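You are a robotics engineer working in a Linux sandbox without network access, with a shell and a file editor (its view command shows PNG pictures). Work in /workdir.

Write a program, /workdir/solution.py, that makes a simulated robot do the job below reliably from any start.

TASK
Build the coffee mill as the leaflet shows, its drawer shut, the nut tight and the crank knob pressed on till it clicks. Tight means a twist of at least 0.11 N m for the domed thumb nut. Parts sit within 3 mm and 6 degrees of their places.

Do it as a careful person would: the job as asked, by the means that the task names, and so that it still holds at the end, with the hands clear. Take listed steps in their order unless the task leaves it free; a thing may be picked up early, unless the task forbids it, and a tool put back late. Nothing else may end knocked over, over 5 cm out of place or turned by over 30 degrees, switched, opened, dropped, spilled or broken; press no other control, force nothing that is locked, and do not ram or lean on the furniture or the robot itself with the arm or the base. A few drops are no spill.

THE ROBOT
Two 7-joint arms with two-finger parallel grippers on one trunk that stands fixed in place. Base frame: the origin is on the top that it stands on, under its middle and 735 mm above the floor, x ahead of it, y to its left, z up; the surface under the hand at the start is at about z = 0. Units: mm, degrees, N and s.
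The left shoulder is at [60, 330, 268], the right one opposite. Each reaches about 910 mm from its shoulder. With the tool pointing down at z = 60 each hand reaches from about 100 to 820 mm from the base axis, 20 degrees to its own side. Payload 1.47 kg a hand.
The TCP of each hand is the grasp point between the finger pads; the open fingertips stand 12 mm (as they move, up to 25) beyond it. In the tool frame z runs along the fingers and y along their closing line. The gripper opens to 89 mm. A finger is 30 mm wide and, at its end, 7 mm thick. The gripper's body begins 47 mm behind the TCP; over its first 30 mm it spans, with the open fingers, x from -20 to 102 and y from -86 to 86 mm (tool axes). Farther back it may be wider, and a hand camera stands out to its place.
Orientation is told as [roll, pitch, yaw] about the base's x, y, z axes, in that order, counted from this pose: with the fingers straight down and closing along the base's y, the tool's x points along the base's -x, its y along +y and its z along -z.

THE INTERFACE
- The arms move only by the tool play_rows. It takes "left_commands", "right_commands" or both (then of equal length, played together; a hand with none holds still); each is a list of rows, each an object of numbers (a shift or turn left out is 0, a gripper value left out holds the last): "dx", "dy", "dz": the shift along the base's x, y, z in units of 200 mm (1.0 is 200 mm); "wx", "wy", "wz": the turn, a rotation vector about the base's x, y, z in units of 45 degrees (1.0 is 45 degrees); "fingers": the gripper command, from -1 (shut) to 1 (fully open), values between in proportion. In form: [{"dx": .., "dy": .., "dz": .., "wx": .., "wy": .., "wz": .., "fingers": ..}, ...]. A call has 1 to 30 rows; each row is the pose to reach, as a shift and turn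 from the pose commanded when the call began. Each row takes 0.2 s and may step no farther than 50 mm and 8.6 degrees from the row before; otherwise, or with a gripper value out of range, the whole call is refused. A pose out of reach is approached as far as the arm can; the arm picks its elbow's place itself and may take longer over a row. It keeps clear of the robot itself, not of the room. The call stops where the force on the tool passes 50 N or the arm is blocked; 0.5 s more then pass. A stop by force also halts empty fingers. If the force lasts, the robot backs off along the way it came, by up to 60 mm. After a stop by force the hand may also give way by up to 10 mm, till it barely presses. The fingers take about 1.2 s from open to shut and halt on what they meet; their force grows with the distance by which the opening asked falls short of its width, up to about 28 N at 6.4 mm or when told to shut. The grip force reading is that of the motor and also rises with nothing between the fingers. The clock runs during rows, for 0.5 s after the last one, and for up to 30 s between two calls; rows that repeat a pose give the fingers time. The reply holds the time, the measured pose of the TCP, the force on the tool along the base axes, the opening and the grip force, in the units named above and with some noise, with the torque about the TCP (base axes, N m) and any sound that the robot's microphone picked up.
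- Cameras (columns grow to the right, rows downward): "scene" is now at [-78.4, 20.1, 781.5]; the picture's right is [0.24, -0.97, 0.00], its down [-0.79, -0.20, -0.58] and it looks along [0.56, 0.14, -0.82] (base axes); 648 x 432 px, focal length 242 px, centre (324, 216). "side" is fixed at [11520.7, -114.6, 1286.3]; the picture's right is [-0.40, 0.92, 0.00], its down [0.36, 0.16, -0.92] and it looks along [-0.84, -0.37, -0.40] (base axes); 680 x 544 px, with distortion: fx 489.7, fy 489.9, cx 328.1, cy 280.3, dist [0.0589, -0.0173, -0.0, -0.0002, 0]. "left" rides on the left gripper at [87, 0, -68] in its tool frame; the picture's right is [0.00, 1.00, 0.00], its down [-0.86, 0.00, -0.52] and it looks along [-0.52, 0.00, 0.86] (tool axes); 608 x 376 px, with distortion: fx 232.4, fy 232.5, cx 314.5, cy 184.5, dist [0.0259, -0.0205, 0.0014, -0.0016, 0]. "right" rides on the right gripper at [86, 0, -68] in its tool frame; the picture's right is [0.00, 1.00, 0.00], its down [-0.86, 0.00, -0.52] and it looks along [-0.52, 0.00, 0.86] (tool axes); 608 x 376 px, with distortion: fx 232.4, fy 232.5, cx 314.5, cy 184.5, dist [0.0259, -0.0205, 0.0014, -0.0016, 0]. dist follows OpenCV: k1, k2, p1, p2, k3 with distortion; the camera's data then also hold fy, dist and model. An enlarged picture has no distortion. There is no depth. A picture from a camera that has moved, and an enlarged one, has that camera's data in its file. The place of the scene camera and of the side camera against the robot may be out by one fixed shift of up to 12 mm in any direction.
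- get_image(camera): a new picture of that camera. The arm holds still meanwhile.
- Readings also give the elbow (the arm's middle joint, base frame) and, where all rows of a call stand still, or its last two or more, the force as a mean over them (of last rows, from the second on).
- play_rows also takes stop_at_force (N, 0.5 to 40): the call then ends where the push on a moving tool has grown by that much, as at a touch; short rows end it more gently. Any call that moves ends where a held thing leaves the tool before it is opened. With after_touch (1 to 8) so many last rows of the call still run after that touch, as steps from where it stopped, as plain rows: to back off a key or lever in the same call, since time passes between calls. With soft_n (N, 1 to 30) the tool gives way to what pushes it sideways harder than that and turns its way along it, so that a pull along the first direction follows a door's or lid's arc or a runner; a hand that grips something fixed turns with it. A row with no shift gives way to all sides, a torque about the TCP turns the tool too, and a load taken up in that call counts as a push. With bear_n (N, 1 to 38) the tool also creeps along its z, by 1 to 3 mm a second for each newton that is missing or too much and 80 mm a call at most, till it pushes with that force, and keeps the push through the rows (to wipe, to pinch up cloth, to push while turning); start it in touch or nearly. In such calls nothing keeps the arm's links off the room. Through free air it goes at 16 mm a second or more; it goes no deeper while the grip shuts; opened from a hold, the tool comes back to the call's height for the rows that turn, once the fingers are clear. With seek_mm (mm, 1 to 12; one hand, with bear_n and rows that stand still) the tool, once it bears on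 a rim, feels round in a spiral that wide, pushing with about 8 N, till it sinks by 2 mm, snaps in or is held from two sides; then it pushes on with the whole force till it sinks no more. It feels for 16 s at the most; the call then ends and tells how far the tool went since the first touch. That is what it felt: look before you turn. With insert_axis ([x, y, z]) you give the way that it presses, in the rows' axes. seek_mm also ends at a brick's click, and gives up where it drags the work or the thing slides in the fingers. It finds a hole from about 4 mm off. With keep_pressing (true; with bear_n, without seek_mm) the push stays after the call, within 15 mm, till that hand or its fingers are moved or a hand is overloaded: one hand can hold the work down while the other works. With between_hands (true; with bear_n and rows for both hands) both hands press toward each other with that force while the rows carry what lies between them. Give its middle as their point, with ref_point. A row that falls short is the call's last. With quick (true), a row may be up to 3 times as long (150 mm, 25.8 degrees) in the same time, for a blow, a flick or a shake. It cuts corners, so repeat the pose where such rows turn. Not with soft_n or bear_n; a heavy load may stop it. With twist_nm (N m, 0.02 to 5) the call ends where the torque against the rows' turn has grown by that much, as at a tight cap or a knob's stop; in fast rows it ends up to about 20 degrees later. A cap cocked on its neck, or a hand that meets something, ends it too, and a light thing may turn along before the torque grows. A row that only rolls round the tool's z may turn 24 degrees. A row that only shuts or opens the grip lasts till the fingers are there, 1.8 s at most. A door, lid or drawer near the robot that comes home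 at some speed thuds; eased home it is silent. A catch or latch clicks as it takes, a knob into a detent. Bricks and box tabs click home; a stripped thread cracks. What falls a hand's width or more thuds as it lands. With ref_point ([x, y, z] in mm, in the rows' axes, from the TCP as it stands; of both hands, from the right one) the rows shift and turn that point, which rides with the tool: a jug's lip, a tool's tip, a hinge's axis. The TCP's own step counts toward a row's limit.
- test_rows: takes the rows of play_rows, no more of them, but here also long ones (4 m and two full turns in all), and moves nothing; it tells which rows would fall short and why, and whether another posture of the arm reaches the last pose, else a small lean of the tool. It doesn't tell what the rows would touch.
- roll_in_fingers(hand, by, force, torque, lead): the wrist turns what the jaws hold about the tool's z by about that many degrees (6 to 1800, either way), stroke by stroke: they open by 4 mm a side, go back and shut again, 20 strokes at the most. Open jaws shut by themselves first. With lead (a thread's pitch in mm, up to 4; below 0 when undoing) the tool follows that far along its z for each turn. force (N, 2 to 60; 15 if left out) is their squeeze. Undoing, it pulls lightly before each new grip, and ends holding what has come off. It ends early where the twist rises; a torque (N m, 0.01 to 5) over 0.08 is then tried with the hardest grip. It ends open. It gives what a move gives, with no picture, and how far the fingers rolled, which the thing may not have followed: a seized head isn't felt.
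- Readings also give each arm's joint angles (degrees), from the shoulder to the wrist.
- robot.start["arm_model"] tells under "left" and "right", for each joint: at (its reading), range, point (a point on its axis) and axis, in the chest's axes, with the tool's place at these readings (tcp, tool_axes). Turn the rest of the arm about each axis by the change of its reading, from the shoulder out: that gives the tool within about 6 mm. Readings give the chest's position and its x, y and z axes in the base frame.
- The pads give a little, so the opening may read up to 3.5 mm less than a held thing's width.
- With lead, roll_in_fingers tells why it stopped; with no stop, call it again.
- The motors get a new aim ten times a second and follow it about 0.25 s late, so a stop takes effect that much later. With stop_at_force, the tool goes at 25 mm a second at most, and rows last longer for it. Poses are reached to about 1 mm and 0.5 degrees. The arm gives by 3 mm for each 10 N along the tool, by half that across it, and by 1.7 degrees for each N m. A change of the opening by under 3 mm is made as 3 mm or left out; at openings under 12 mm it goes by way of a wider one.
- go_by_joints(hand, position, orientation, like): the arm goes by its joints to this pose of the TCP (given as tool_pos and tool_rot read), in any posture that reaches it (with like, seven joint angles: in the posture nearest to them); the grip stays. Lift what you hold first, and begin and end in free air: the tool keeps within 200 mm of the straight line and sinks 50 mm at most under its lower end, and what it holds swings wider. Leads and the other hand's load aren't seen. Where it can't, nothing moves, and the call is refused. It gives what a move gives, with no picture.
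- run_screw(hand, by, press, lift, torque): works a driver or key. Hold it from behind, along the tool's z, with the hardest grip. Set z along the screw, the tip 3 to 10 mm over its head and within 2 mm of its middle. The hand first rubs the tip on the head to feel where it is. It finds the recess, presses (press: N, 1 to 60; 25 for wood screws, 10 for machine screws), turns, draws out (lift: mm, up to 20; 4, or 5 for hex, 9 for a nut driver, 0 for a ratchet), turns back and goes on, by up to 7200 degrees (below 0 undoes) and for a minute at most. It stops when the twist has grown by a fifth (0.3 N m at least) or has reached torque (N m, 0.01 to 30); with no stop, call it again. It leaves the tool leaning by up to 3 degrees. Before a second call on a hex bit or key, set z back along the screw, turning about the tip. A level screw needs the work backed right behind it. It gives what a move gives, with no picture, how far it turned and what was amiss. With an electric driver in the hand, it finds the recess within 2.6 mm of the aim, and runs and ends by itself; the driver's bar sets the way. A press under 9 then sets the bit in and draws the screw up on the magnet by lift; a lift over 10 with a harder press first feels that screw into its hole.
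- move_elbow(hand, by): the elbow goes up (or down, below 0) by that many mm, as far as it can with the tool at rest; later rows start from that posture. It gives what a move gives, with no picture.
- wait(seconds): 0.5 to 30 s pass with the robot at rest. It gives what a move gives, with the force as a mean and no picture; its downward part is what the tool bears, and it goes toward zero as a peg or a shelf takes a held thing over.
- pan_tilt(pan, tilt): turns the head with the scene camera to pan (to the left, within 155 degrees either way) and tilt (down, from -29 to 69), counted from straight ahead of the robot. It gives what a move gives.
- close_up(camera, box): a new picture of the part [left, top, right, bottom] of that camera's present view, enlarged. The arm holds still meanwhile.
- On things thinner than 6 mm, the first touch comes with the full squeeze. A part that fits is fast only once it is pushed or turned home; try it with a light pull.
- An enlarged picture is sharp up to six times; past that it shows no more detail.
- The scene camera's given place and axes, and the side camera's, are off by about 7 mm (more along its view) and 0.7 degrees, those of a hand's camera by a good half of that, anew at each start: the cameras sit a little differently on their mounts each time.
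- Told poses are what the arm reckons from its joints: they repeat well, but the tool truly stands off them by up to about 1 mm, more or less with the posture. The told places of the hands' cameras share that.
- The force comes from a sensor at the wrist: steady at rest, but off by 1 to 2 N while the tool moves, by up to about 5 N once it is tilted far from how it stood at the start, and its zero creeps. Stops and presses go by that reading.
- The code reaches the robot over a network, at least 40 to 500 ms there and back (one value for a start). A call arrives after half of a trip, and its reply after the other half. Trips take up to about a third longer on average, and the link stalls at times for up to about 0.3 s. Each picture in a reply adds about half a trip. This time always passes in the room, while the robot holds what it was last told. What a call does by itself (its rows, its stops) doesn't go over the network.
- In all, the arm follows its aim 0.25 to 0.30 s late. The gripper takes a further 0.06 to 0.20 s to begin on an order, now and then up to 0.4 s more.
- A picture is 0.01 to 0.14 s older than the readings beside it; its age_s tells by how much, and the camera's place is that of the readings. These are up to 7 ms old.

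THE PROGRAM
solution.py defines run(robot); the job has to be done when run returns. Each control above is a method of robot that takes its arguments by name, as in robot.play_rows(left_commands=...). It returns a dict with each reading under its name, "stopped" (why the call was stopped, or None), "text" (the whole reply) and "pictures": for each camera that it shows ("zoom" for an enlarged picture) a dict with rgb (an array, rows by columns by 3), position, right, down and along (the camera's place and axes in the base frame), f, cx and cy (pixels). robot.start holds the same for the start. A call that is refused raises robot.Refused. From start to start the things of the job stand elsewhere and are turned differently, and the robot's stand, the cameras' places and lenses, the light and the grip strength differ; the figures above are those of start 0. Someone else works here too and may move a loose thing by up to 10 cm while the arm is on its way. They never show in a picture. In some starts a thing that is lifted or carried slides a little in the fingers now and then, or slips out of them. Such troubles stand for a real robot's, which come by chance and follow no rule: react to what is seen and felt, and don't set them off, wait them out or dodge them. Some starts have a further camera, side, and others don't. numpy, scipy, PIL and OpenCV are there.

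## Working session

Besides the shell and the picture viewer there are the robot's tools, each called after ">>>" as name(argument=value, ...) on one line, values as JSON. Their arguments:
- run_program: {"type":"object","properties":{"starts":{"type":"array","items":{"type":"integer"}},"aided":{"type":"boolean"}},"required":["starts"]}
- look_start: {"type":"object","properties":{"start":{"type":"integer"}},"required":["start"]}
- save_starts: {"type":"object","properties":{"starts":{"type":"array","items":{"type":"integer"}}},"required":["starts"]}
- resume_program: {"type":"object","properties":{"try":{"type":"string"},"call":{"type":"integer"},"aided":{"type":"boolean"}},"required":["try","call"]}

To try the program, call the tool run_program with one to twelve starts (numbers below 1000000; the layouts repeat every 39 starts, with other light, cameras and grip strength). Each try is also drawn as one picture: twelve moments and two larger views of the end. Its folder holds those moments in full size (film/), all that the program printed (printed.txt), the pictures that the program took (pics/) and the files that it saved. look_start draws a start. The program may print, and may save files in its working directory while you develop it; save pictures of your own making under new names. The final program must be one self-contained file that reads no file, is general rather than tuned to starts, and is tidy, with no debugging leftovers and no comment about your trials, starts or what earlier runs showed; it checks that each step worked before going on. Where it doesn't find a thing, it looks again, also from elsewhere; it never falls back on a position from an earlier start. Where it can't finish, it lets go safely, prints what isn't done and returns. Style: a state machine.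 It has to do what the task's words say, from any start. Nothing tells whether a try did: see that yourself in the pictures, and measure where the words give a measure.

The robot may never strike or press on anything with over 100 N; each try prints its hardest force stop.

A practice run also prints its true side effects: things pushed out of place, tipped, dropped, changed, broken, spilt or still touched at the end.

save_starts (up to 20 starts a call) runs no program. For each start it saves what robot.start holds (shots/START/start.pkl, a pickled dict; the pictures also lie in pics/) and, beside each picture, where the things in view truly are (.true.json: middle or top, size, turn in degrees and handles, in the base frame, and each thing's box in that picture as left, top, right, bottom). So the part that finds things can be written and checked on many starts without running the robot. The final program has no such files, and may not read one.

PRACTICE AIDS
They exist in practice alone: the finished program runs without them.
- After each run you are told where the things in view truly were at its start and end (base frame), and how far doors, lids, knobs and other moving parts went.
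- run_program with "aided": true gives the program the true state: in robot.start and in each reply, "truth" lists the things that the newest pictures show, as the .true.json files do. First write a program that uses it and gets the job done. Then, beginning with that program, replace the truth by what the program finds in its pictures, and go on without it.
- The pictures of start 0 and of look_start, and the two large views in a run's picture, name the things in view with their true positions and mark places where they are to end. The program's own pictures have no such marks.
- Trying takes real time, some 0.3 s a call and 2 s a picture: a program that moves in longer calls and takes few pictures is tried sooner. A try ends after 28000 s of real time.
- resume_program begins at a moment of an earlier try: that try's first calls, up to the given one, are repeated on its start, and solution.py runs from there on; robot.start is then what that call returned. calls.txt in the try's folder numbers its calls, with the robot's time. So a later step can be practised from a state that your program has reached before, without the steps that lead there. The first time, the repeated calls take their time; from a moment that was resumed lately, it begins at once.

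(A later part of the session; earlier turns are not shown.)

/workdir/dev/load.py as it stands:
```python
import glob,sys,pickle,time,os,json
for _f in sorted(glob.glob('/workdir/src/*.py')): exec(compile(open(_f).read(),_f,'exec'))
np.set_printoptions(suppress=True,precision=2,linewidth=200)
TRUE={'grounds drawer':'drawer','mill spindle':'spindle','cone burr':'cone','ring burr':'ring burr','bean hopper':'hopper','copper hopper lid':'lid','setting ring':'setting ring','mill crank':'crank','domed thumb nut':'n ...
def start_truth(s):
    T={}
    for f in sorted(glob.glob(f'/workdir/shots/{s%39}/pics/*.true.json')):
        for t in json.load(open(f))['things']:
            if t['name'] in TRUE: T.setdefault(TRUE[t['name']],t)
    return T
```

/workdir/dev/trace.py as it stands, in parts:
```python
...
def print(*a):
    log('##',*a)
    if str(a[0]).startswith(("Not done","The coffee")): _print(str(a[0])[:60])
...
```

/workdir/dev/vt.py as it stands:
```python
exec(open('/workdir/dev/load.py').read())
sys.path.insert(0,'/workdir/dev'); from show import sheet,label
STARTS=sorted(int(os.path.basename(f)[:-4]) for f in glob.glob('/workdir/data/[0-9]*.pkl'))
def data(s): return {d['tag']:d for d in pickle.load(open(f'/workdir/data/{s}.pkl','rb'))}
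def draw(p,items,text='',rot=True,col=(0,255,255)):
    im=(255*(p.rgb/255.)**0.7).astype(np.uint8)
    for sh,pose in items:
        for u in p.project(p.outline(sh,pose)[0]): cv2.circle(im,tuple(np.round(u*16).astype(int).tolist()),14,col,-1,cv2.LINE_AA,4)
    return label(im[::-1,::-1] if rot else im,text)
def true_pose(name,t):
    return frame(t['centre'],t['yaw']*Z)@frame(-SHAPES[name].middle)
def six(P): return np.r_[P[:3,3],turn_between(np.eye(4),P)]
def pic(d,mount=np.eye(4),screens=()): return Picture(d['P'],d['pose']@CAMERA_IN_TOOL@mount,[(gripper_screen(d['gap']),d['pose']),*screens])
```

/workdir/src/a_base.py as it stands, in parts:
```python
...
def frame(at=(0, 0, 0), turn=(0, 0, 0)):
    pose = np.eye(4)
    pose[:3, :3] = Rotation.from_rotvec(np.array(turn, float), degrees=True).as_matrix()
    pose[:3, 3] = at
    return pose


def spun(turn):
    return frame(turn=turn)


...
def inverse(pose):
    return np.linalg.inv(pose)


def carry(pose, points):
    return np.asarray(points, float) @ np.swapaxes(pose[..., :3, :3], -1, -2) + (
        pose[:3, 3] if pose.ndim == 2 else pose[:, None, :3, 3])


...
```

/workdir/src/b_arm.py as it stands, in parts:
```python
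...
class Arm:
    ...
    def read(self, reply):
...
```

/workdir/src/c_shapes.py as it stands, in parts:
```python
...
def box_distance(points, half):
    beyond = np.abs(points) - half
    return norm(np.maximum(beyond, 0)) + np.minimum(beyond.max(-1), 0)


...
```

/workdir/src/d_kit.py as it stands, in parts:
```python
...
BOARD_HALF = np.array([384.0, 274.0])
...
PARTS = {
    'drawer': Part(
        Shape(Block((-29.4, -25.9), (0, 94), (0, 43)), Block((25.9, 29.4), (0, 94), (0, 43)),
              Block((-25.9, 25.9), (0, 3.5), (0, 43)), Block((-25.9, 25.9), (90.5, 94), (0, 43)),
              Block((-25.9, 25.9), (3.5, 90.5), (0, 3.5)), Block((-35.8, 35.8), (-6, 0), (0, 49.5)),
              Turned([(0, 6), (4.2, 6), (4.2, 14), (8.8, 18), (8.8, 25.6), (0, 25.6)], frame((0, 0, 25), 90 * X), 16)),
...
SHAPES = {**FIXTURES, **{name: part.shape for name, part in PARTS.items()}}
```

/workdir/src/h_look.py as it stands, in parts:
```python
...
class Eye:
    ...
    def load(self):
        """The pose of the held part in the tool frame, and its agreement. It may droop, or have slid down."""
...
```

```bash
cd /workdir; grep -A3 '^ALIGN drawer' runs/040_start60/log.txt | cut -c1-250; grep -B1 -A12 '^ALIGN drawer' runs/040_start61/log.txt | cut -c1-200 | head -24; grep -c . runs/040_start61/log.txt;  n=$(grep -n 'Done: tighten' runs/040_start61/log.txt | cut -d: -f1); tail -n +$n runs/040_start61/log.txt | grep -v 'go_b\|CHOOSE\|RECOVER' | grep -v 'loose .* 0\.[0-5]' | head -52 | cut -c1-170
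```

```text
ALIGN drawer call 96 t202 real 542 cpu 99
    97 l go_b t204 [711.9 207.0 173.6] [0 0 -155] F [-0.2 0.4 0.0] g 53.5  heard: thud
## ALIGN: the drawer twisted in the fingers
RECOVER drawer call 97 t204 real 546 cpu 99
    63 l play5f t136 [713.3 353.1 72.8] [-0 0 -126] F [0.0 0.0 -0.6] g 58.9 
ALIGN drawer call 63 t136 real 406 cpu 62
    64 l go_b t138 [667.5 293.4 153.6] [0 0 -118] F [0.2 -0.1 -0.5] g 58.9 
    65 l play2 t139 [648.5 276.0 172.4] [0 0 -115] F [-0.1 -0.1 -0.6] g 58.9 
    66 l go_b t141 [431.1 183.5 185.1] [0 0 -90] F [0.2 -0.1 -0.5] g 58.9 
  P16 load drawer 0.75 [431.3 204.7 141.1] y-180.0 t0.2 moved [0.1 0.2 -0.2] [-0.0 -0.0 -0.0] | err [0.3 -0.6 -0.2] true y180.0 t0 2.1s
  P17 case case 0.80 [555.4 152.2 9.0] y180.0 t0.0  | err [0.4 -0.6 0.0] true y-180.0 t0 0.6s
    71 l go_b t148 [542.4 278.4 184.1] [0 0 -90] F [0.0 -0.1 -0.8] g 58.9 
    72 l play2 t149 [555.2 297.9 164.7] [0 0 -90] F [0.0 0.0 -0.4] g 58.9 
    73 l go_b t150 [554.6 298.3 64.4] [0 0 -90] F [-0.2 -0.2 -0.6] g 58.9 
INSERT drawer call 73 t150 real 444 cpu 66
    74 l play4f t151 [555.9 281.8 64.3] [0 0 -90] F [0.0 -0.1 -0.3] g 58.9 
    75 l play5 t153 [556.0 281.8 64.8] [0 0 -90] F [-0.1 -0.1 -0.3] g 58.9 
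    76 l play25f t155 [555.5 278.0 64.2] [0 0 -90] F [0.3 0.7 -0.3] g 58.9 TOUCH
--
    126 l play1 t223 [554.9 297.8 64.3] [0 0 -90] F [0.3 -0.2 -0.5] g 58.9 
ALIGN drawer call 126 t223 real 562 cpu 67
    127 l go_b t224 [555.5 297.4 145.4] [0 0 -90] F [0.4 0.0 -0.4] g 58.9 
    128 l play1 t225 [554.8 297.7 164.7] [0 0 -90] F [0.0 -0.1 -0.9] g 58.9 
    129 l play3 t227 [527.1 257.5 184.5] [0 0 -90] F [0.2 -0.1 -0.8] g 58.9 
    130 l go_b t228 [430.8 182.0 184.3] [-0 0 -90] F [0.2 0.0 -0.8] g 58.9 
  P18 load drawer 0.62 [431.4 204.5 137.5] y-179.9 t3.1 moved [0.3 -0.0 4.6] [0.1 3.1 -0.0] | err [0.5 -1.0 0.3] true y-180.0 t3 2.0s
  P19 case case 0.81 [555.6 151.8 9.0] y179.9 t0.0  | err [0.6 0.1 0.0] true y180.0 t0 0.6s
    135 l go_b t235 [543.1 277.5 184.7] [-0 -3 -90] F [0.2 -0.3 -0.7] g 58.9 
601
## Done: tighten the nut
PLAN nut call 428 t929 real 1939 cpu 192
  plan knob final tilt -47>20 lift 0.0 w 27 47 [] at [446 264 42] to [489 151 211]
PICK knob call 428 t929 real 1943 cpu 196
    429 l play1 t934 [360.0 440.0 417.9] [0 0 -160] F [-0.3 0.0 0.2] g 47.1 
    433 l play1 t940 [400.1 252.7 81.2] [-21 44 163] F [-0.7 1.1 0.2] g 47.1 
    434 l play14f t944 [443.1 261.2 42.3] [-21 44 163] F [-0.1 0.8 0.6] g 47.1 TOUCH
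## PICK: the fingers met something on their way in
    435 l play1 t945 [442.6 260.9 42.2] [-21 44 163] F [0.3 2.0 1.3] g 56.6 
    436 l play3 t946 [399.7 251.9 81.0] [-21 44 163] F [-0.5 0.9 0.3] g 57.4 
PLAN knob call 436 t946 real 1960 cpu 197
LOCATE knob call 436 t946 real 1960 cpu 197
  P74 candidates knob 0.86 [456 266 21] t77 0.67 [450 266 26] t0 0.57 [450 266 26] t180 0.28 [156 -52 12] t77 true [455.0, 267.0, 21.0] 77
PLAN knob call 452 t962 real 1988 cpu 203
  plan knob final tilt 7>-67 lift 0.0 w 27 47 [] at [449 264 39] to [484 166 205]
PICK knob call 452 t962 real 1991 cpu 206
    453 l play1 t972 [466.0 269.4 138.2] [-0 -10 15] F [-0.5 0.2 0.2] g 47.1 
    454 l play2 t974 [457.8 264.8 183.6] [3 -9 10] F [-0.1 0.5 0.4] g 47.1 
    455 l play1 t975 [449.0 260.1 183.6] [5 -8 4] F [-0.3 0.2 0.2] g 47.1 
    456 l play1 t976 [440.1 255.9 163.3] [8 -7 -2] F [-0.4 0.2 0.2] g 47.1 
    460 l play1 t979 [443.6 248.1 99.3] [14 -5 -3] F [-0.5 0.3 0.1] g 47.1 
    461 l play14f t983 [450.4 262.2 39.6] [14 -5 -3] F [-0.3 0.0 1.1] g 47.1 TOUCH
## PICK: the fingers met something on their way in
    462 l play1 t984 [450.4 262.2 39.6] [14 -5 -3] F [-0.1 0.1 0.2] g 57.4 
    463 l play3 t985 [443.4 247.0 99.7] [14 -5 -4] F [-0.3 0.5 0.1] g 57.4 
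PLAN knob call 463 t985 real 2007 cpu 207
LOCATE knob call 463 t985 real 2007 cpu 207
    464 l play2 t987 [443.4 247.4 139.9] [14 -6 -4] F [-0.2 0.1 0.1] g 57.4 
    465 l play3 t988 [443.4 247.4 199.5] [14 -6 -4] F [-0.3 0.4 0.1] g 57.4 
  P82 candidates knob 0.82 [456 266 21] t77 0.64 [450 266 26] t0 0.55 [450 266 26] t180 0.26 [159 -61 12] t77 true [455.0, 267.0, 21.0] 77
PLAN knob call 479 t1004 real 2039 cpu 213
  plan knob final tilt -13>-90 lift 0.0 w 27 47 [] at [444 264 41] to [480 170 209]
PICK knob call 479 t1004 real 2042 cpu 216
    480 l play1 t1012 [466.8 268.7 138.5] [0 -10 15] F [-0.5 0.5 0.4] g 47.1 
## PICK: the knob lies otherwise than it seemed
PLAN knob call 483 t1014 real 2049 cpu 216
  plan knob final tilt -4>-77 lift 0.0 w 27 47 [] at [442 266 36] to [481 166 213]
PICK knob call 483 t1014 real 2051 cpu 218
    484 l play1 t1018 [458.1 255.6 104.3] [7 13 1] F [-0.1 -0.2 0.4] g 47.1 
    485 l play2 t1019 [447.0 265.0 104.5] [1 4 2] F [-0.2 0.0 0.2] g 47.1 
    486 l play1 t1020 [447.0 265.1 100.8] [1 4 1] F [-0.3 0.0 0.2] g 47.1 
    489 l play1 t1023 [447.0 265.0 101.0] [1 4 1] F [-0.3 0.1 0.2] g 47.1 
    490 l play14f t1026 [442.0 266.1 36.2] [1 4 1] F [-0.4 0.1 0.4] g 47.1 
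    491 l play5 t1028 [442.1 266.1 36.3] [1 4 1] F [-0.3 -0.1 0.2] g 47.1 
    492 l play1 t1030 [442.1 266.1 36.3] [1 4 1] F [-0.3 0.1 0.4] g 27.0 
    493 l play5f t1031 [442.5 266.2 56.1] [1 4 1] F [-0.4 0.0 0.1] g 27.0 
ALIGN knob call 493 t1031 real 2067 cpu 219
  P90 load knob 0.96 [475.8 154.9 237.1] y-141.4 t11.1 moved [-1.1 -0.2 -1.1] [1.6 -0.3 -0.0] | err [-0.2 -1.5 -3.7] true y-71.0 t11 1.4s
  P91 crank crank 0.83 [552.9 151.7 178.0] y178.9 t1.0  | err [0.3 0.7 0.4] true y179.0 t1 0.5s
    500 l play1 t1041 [478.7 166.4 257.6] [-39 74 5] F [-0.5 -1.4 0.2] g 27.0 
INSERT knob call 500 t1041 real 2082 cpu 222
    501 l play3f t1042 [478.3 166.0 245.6] [-39 74 5] F [-0.4 -1.2 0.2] g 27.0 
```

```bash
cd /workdir; n=$(grep -n 'Done: put on the cone' runs/040_start54/log.txt | cut -d: -f1); tail -n +$n runs/040_start54/log.txt | grep -v 'go_b\|CHOOSE\|RECOVER' | grep -v 'loose .* 0\.[0-5]' | head -50 | cut -c1-170
```

```text
## Done: put on the cone burr
PLAN cone call 234 t449 real 1058 cpu 179
  plan ring burr final tilt -20>-20 lift 14 w 40 60 [] at [789 276 50] to [544 147 142]
PICK ring burr call 234 t449 real 1092 cpu 195
    235 l play1 t470 [555.8 235.7 230.9] [-0 -40 -90] F [0.7 -0.2 1.5] g 59.5 
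    239 l play1 t475 [767.5 269.0 111.5] [-0 20 -163] F [-0.3 -0.2 0.4] g 59.5 
    240 l play13f t478 [788.6 275.6 50.1] [-0 20 -163] F [-0.2 0.0 0.3] g 59.5 
    241 l play5 t480 [788.3 275.6 49.7] [-0 20 -163] F [0.0 -0.3 0.5] g 59.5 
    242 l play1 t481 [788.3 275.6 49.7] [-0 20 -163] F [-0.3 -0.4 0.7] g 39.9 
    243 l play4f t482 [788.3 275.9 70.1] [-0 20 -163] F [0.1 -0.3 -0.8] g 39.9 
ALIGN ring burr call 243 t482 real 1123 cpu 196
  P62 load ring burr 0.89 [483.0 160.6 214.0] y14.8 t0.2 moved [-0.5 -0.0 0.2] [0.0 0.3 0.0] | err [-0.0 -0.5 0.0] true y116.0 t0 1.9s
  P63 case case 0.99 [556.3 153.5 9.0] y-180.0 t0.0  | err [1.3 0.8 0.0] true y-180.0 t0 0.6s
    250 l play3 t492 [521.3 149.3 275.2] [-0 20 -150] F [-0.7 -0.1 -0.8] g 39.9 
    251 l play2 t493 [546.0 147.6 255.4] [-0 20 -150] F [-0.3 0.0 -0.9] g 39.9 
INSERT ring burr call 251 t493 real 1142 cpu 199
    252 l play21f t498 [546.0 147.4 152.9] [-0 20 -150] F [-0.3 -0.5 -0.9] g 39.9 
    253 l play5 t500 [546.0 147.2 152.8] [-0 20 -150] F [-0.2 -0.4 -0.9] g 39.9 
    254 l play5f t501 [546.5 147.1 146.9] [-0 20 -150] F [-0.3 -0.2 -0.3] g 39.9 TOUCH
    255 l play1 t503 [546.4 147.2 146.9] [-0 20 -150] F [-0.4 -0.1 0.6] g 60.5 
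    256 l play3 t504 [526.3 136.2 208.0] [-0 20 -150] F [-0.1 -0.2 0.3] g 60.5 
CHECK ring burr call 256 t504 real 1157 cpu 199
    257 l play1 t505 [526.8 136.4 228.6] [-0 20 -150] F [-0.9 -0.4 0.4] g 60.5 
    258 l play1 t506 [526.9 136.4 230.9] [-0 20 -150] F [-0.6 -0.4 0.3] g 60.5 
  P64 case case 0.92 [555.1 153.5 9.0] y179.9 t0.0  | err [0.1 0.7 0.0] true y-180.0 t0 0.6s
  P65 seated ring burr 0.35 [554.6 155.6 106.2] y179.6 t3.2  | err [0.7 4.5 6.1] true y112.0 t20 0.6s
  P66 case case 0.91 [554.9 152.9 9.0] y-180.0 t0.0  | err [-0.1 0.1 0.0] true y-180.0 t0 0.6s
  P67 seated ring burr 0.55 [557.0 154.9 108.3] y-179.5 t8.7  | err [1.8 4.4 8.2] true y112.0 t20 0.6s
## CHECK: the ring burr has not gone home
PLAN ring burr call 270 t516 real 1177 cpu 203
  plan ring burr final tilt 15>20 lift 14 w 40 60 [] at [560 165 149] to [566 147 142]
PICK ring burr call 270 t516 real 1226 cpu 232
    271 l play1 t549 [613.8 212.4 230.3] [0 -40 -135] F [0.7 0.2 1.3] g 60.5 
  P68 loose ring burr 0.81 [557.5 153.8 100.2] y-164.5 t20.6  | err [-0.3 0.6 -0.8] true y112.0 t20 0.7s
## PICK: the ring burr lies otherwise than it seemed
PLAN ring burr call 274 t551 real 1255 cpu 233
  plan ring burr final tilt -51>-30 lift 14 w 40 60 [] at [539 146 140] to [551 151 145]
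PICK ring burr call 274 t551 real 1274 cpu 247
    275 l play1 t568 [566.3 183.5 211.8] [8 -15 -137] F [0.7 -0.3 1.1] g 60.5 
    276 l play3 t570 [554.9 189.5 261.6] [3 -10 -136] F [0.3 -0.1 0.8] g 60.5 
    277 l play4 t571 [529.0 205.5 261.6] [-8 13 -137] F [-0.3 -0.2 0.5] g 60.5 
    280 l play1 t575 [493.4 125.4 180.9] [-0 51 -157] F [-1.3 -0.6 0.2] g 60.5 
  P69 loose ring burr 1.00 [557.4 155.0 100.3] y-157.7 t20.6  | err [-0.2 1.3 -0.7] true y112.0 t20 0.6s
    283 l play1 t577 [497.2 119.4 181.2] [-0 50 -150] F [-1.6 -0.7 0.8] g 60.5 
    284 l play13f t580 [540.0 144.8 140.0] [-0 50 -150] F [-1.3 -0.4 0.5] g 60.5 
    285 l play5 t582 [539.9 144.5 139.9] [-0 50 -150] F [-1.4 -0.3 0.5] g 60.5 
    286 l play1 t584 [539.9 144.5 139.9] [-0 50 -150] F [-1.5 -0.5 0.8] g 39.9 
    287 l play19f t588 [540.1 144.8 230.6] [-0 50 -150] F [-1.8 -0.6 -1.0] g 39.2 
ALIGN ring burr call 287 t588 real 1312 cpu 248
    288 l play1 t589 [527.4 141.1 249.8] [-1 46 -149] F [-1.0 -0.5 -0.9] g 38.8 
```

```bash
cd /workdir; cat > /tmp/t.py <<'E'
exec(open('/workdir/dev/vt.py').read())
import json
TN={'grounds drawer':'drawer','mill spindle':'spindle','cone burr':'cone','ring burr':'ring burr','bean hopper':'hopper','copper hopper lid':'lid','setting ring':'setting ring','mill crank':'crank','domed thumb nut':'nut','wooden crank knob':'knob','coffee mill leaflet':'easel','inlaid mill case':'case','coffee mill board':'board'}
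for s in range(39):
    T={}
    for f in glob.glob(f'shots/{s}/pics/*.true.json'):
        J=json.load(open(f))
        for t in (J if isinstance(J,list) else J.get('things',J.get('truth',[]))): T[TN.get(t['name'],t['name'])]=t
    c=T['case']; yaw=180 if abs(c['yaw'])>90 else 0; B=frame((c['centre'][0],c['centre'][1]+(45 if yaw==0 else -45),9),yaw*Z)
    out=[]
    for n,t in T.items():
        if n in PARTS and n!='spindle':
            P=frame(t['centre'],t['yaw']*Z)@(spun(77*Y) if n=='knob' else np.eye(4))@frame(-SHAPES[n].middle)
            d=box_distance(carry(inverse(B)@P,SHAPES[n].corners)[:,:2],BOARD_HALF).max()
            if d>-6: out.append('%s %.0f z%.0f'%(n,d,t['centre'][2]))
    print(s,out,[n for n in PARTS if n not in T],end=' | ')
E
python3 /tmp/t.py
```

```text
0 ['drawer 10 z34', 'setting ring 5 z13'] [] | 1 [] [] | 2 ['crank 18 z22'] [] | 3 ['ring burr -5 z24', 'lid -1 z21', 'setting ring 14 z13', 'crank 14 z30'] [] | 4 ['setting ring 2 z13', 'knob 6 z21'] [] | 5 ['knob 9 z21'] [] | 6 ['setting ring 9 z13', 'knob 11 z21'] [] | 7 ['ring burr 8 z24', 'lid -2 z21', 'crank -1 z22'] [] | 8 ['ring burr -0 z24', 'knob -3 z21'] [] | 9 ['crank 9 z22', 'knob -3 z21'] [] | 10 [] [] | 11 ['drawer -4 z34'] [] | 12 ['lid -5 z21', 'crank 17 z22'] [] | 13 ['knob 7 z21'] [] | 14 ['ring burr -0 z24', 'lid 9 z21', 'setting ring -1 z13', 'nut -5 z19'] [] | 15 ['drawer 12 z34'] [] | 16 ['setting ring 11 z13'] [] | 17 [] [] | 18 ['lid 5 z21', 'nut 13 z19'] [] | 19 [] [] | 20 [] [] | 21 ['crank 15 z22'] [] | 22 ['drawer 17 z34'] [] | 23 ['drawer 12 z34'] [] | 24 ['setting ring -3 z13', 'crank 16 z26'] [] | 25 [] [] | 26 ['drawer 31 z34', 'knob -3 z21'] [] | 27 ['drawer 0 z34', 'lid 9 z21', 'crank 10 z26'] [] | 28 ['crank 10 z22'] [] | 29 ['lid -2 z21', 'setting ring 4 z13',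 'crank 3 z22', 'knob -1 z21'] [] | 30 ['lid -4 z21', 'crank 11 z22'] [] | 31 [] [] | 32 [] [] | 33 ['setting ring 3 z13'] [] | 34 ['lid -4 z21', 'crank 44 z22', 'knob -4 z21'] [] | 35 ['drawer 2 z34', 'nut 1 z19'] [] | 36 ['lid 6 z21', 'nut -6 z19'] [] | 37 ['lid 10 z21'] ['setting ring'] | 38 ['drawer 3 z34', 'setting ring 6 z13', 'crank 18 z22'] [] | 
```

```bash
cd /workdir; grep -h 'seated nut' runs/0{37,40}*/log.txt | cut -c1-110 | head -8; grep -h -A22 '^TIGHTEN' runs/040_start50/log.txt | tail -14 | cut -c1-420; grep -h -A3 'l roll\|r roll' runs/040_start5[0-6]/log.txt | grep roll | cut -c1-330
```

```text
  P59 seated nut 0.98 [545.5 -152.9 192.6] y0.1 t1.8  | err [0.5 0.4 0.6] true y88.0 t0 0.5s
  P88 seated nut 0.95 [555.2 152.3 192.2] y179.7 t1.5  | err [0.2 0.1 0.2] true y159.0 t0 0.5s
  P90 seated nut 0.83 [553.9 152.8 191.2] y-179.9 t2.4  | err [-0.2 -0.6 -0.8] true y22.0 t0 0.6s
  P134 seated nut 0.98 [545.1 -151.7 192.6] y0.0 t1.1  | err [-0.1 1.3 0.6] true y-58.0 t0 0.5s
  P67 seated nut 0.91 [555.9 152.1 192.5] y179.8 t2.6  | err [-0.2 -0.4 0.5] true y-112.0 t1 0.5s
  P94 seated nut 0.94 [546.7 -153.4 192.3] y-0.5 t1.2  | err [1.5 -0.3 0.3] true y155.0 t0 0.6s
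  P82 seated nut 0.93 [555.8 152.0 191.8] y179.8 t2.7  | err [-0.2 -1.5 -0.2] true y146.0 t0 0.5s
  P76 seated nut 0.97 [544.3 -151.6 192.2] y-0.3 t1.2  | err [-0.9 1.5 0.2] true y170.0 t0 0.5s
    376 l play1 t772 [401.1 -135.5 201.1] [-0 -62 -6] F [0.0 0.1 0.2] g 50.0 
    377 l play14f t775 [458.6 -141.0 170.8] [-0 -62 -6] F [-0.1 0.3 0.3] g 50.0 
    378 l play1 t777 [458.5 -141.0 170.6] [-0 -62 -6] F [0.0 0.3 0.3] g 22.8 
    379 r play1 t778 [360.2 -439.9 417.6] [-0 0 160] F [0.5 -0.2 0.3] g 39.3 
    380 r go_b t781 [542.6 -153.9 286.0] [-0 0 -160] F [0.4 -0.4 0.5] g 39.3 
    381 r play1 t783 [542.4 -152.8 285.6] [-0 0 -160] F [0.6 -0.3 0.2] g 39.3 
    382 r play14f t786 [542.4 -152.5 219.7] [-0 0 -160] F [0.7 -0.2 0.2] g 39.3 
    383 r roll t849 [544.3 -152.2 216.0] [0 -1 50] F [0.3 -0.7 0.0] g 34.0  fingers rolled: 1050.0 strokes: 7
    384 r roll t910 [542.9 -151.4 213.2] [-1 -0 50] F [0.5 -0.6 -0.5] g 35.2  fingers rolled: 900.0 strokes: 6
    385 r roll t946 [542.7 -151.9 211.1] [-0 1 147] F [0.5 -0.3 0.2] g 35.2 the twist at the wrist rose to the torque asked for fingers rolled: 278.0 strokes: 4
    386 r play1 t947 [542.7 -151.9 211.0] [-0 1 147] F [0.6 -0.1 -0.2] g 40.0 
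    387 r play7 t949 [542.8 -152.4 285.7] [-0 0 -160] F [0.3 0.0 0.4] g 40.0 
    388 r go_b t951 [359.3 -440.6 418.3] [-0 0 160] F [0.0 -0.3 0.1] g 40.0 
    389 l play1 t952 [458.6 -140.8 170.5] [-0 -62 -6] F [0.1 0.1 0.1] g 50.0 
    383 r roll t849 [544.3 -152.2 216.0] [0 -1 50] F [0.3 -0.7 0.0] g 34.0  fingers rolled: 1050.0 strokes: 7
    384 r roll t910 [542.9 -151.4 213.2] [-1 -0 50] F [0.5 -0.6 -0.5] g 35.2  fingers rolled: 900.0 strokes: 6
    385 r roll t946 [542.7 -151.9 211.1] [-0 1 147] F [0.5 -0.3 0.2] g 35.2 the twist at the wrist rose to the torque asked for fingers rolled: 278.0 strokes: 4
    479 r roll t1042 [544.3 -151.5 218.2] [-0 0 50] F [1.6 0.6 -0.4] g 34.7  fingers rolled: 1050.0 strokes: 7
    480 r roll t1102 [543.5 -152.0 215.4] [-0 1 49] F [1.6 0.5 0.0] g 34.7  fingers rolled: 900.0 strokes: 6
    481 r roll t1148 [544.0 -153.0 213.9] [0 1 153] F [1.6 0.7 -0.2] g 34.7 the twist at the wrist rose to the torque asked for fingers rolled: 258.0 strokes: 5
    373 r roll t795 [544.8 -152.0 217.9] [1 0 40] F [0.3 0.2 -0.1] g 33.9  fingers rolled: 1060.0 strokes: 7
    374 r roll t856 [545.2 -152.3 215.7] [1 0 49] F [0.4 0.0 -0.5] g 34.6  fingers rolled: 890.0 strokes: 6
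    375 r roll t892 [544.9 -153.6 213.9] [-1 -1 169] F [0.6 -0.3 0.0] g 33.9 the twist at the wrist rose to the torque asked for fingers rolled: 265.0 strokes: 4
    470 l roll t958 [554.4 154.4 216.7] [-0 0 -0] F [-0.1 0.1 1.0] g 35.3  fingers rolled: 1060.0 strokes: 7
    471 l roll t1017 [555.3 153.3 213.4] [-1 -0 -0] F [-0.4 -0.2 1.0] g 33.6  fingers rolled: 900.0 strokes: 6
    472 l roll t1052 [553.7 152.2 212.1] [0 0 121] F [0.0 0.3 0.7] g 33.9 the twist at the wrist rose to the torque asked for fingers rolled: 265.0 strokes: 4
    441 r roll t864 [545.3 -154.3 218.9] [1 -0 50] F [0.7 -0.5 1.2] g 34.4  fingers rolled: 1050.0 strokes: 7
    442 r roll t924 [545.0 -155.2 216.4] [1 -1 50] F [0.8 -0.4 1.2] g 34.4  fingers rolled: 900.0 strokes: 6
    443 r roll t960 [544.4 -155.6 215.4] [-1 -1 163] F [0.6 -0.2 0.9] g 33.9 the twist at the wrist rose to the torque asked for fingers rolled: 264.0 strokes: 4
    419 r roll t894 [545.1 -151.3 217.7] [0 -0 39] F [-1.3 0.0 0.3] g 33.8  fingers rolled: 1060.0 strokes: 7
    420 r roll t954 [545.7 -151.8 213.8] [-0 -0 49] F [-1.6 -0.3 0.6] g 35.0  fingers rolled: 890.0 strokes: 6
    421 r roll t1000 [543.9 -152.3 212.4] [0 0 151] F [-1.5 -0.2 0.5] g 35.0 the twist at the wrist rose to the torque asked for fingers rolled: 259.0 strokes: 5
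```

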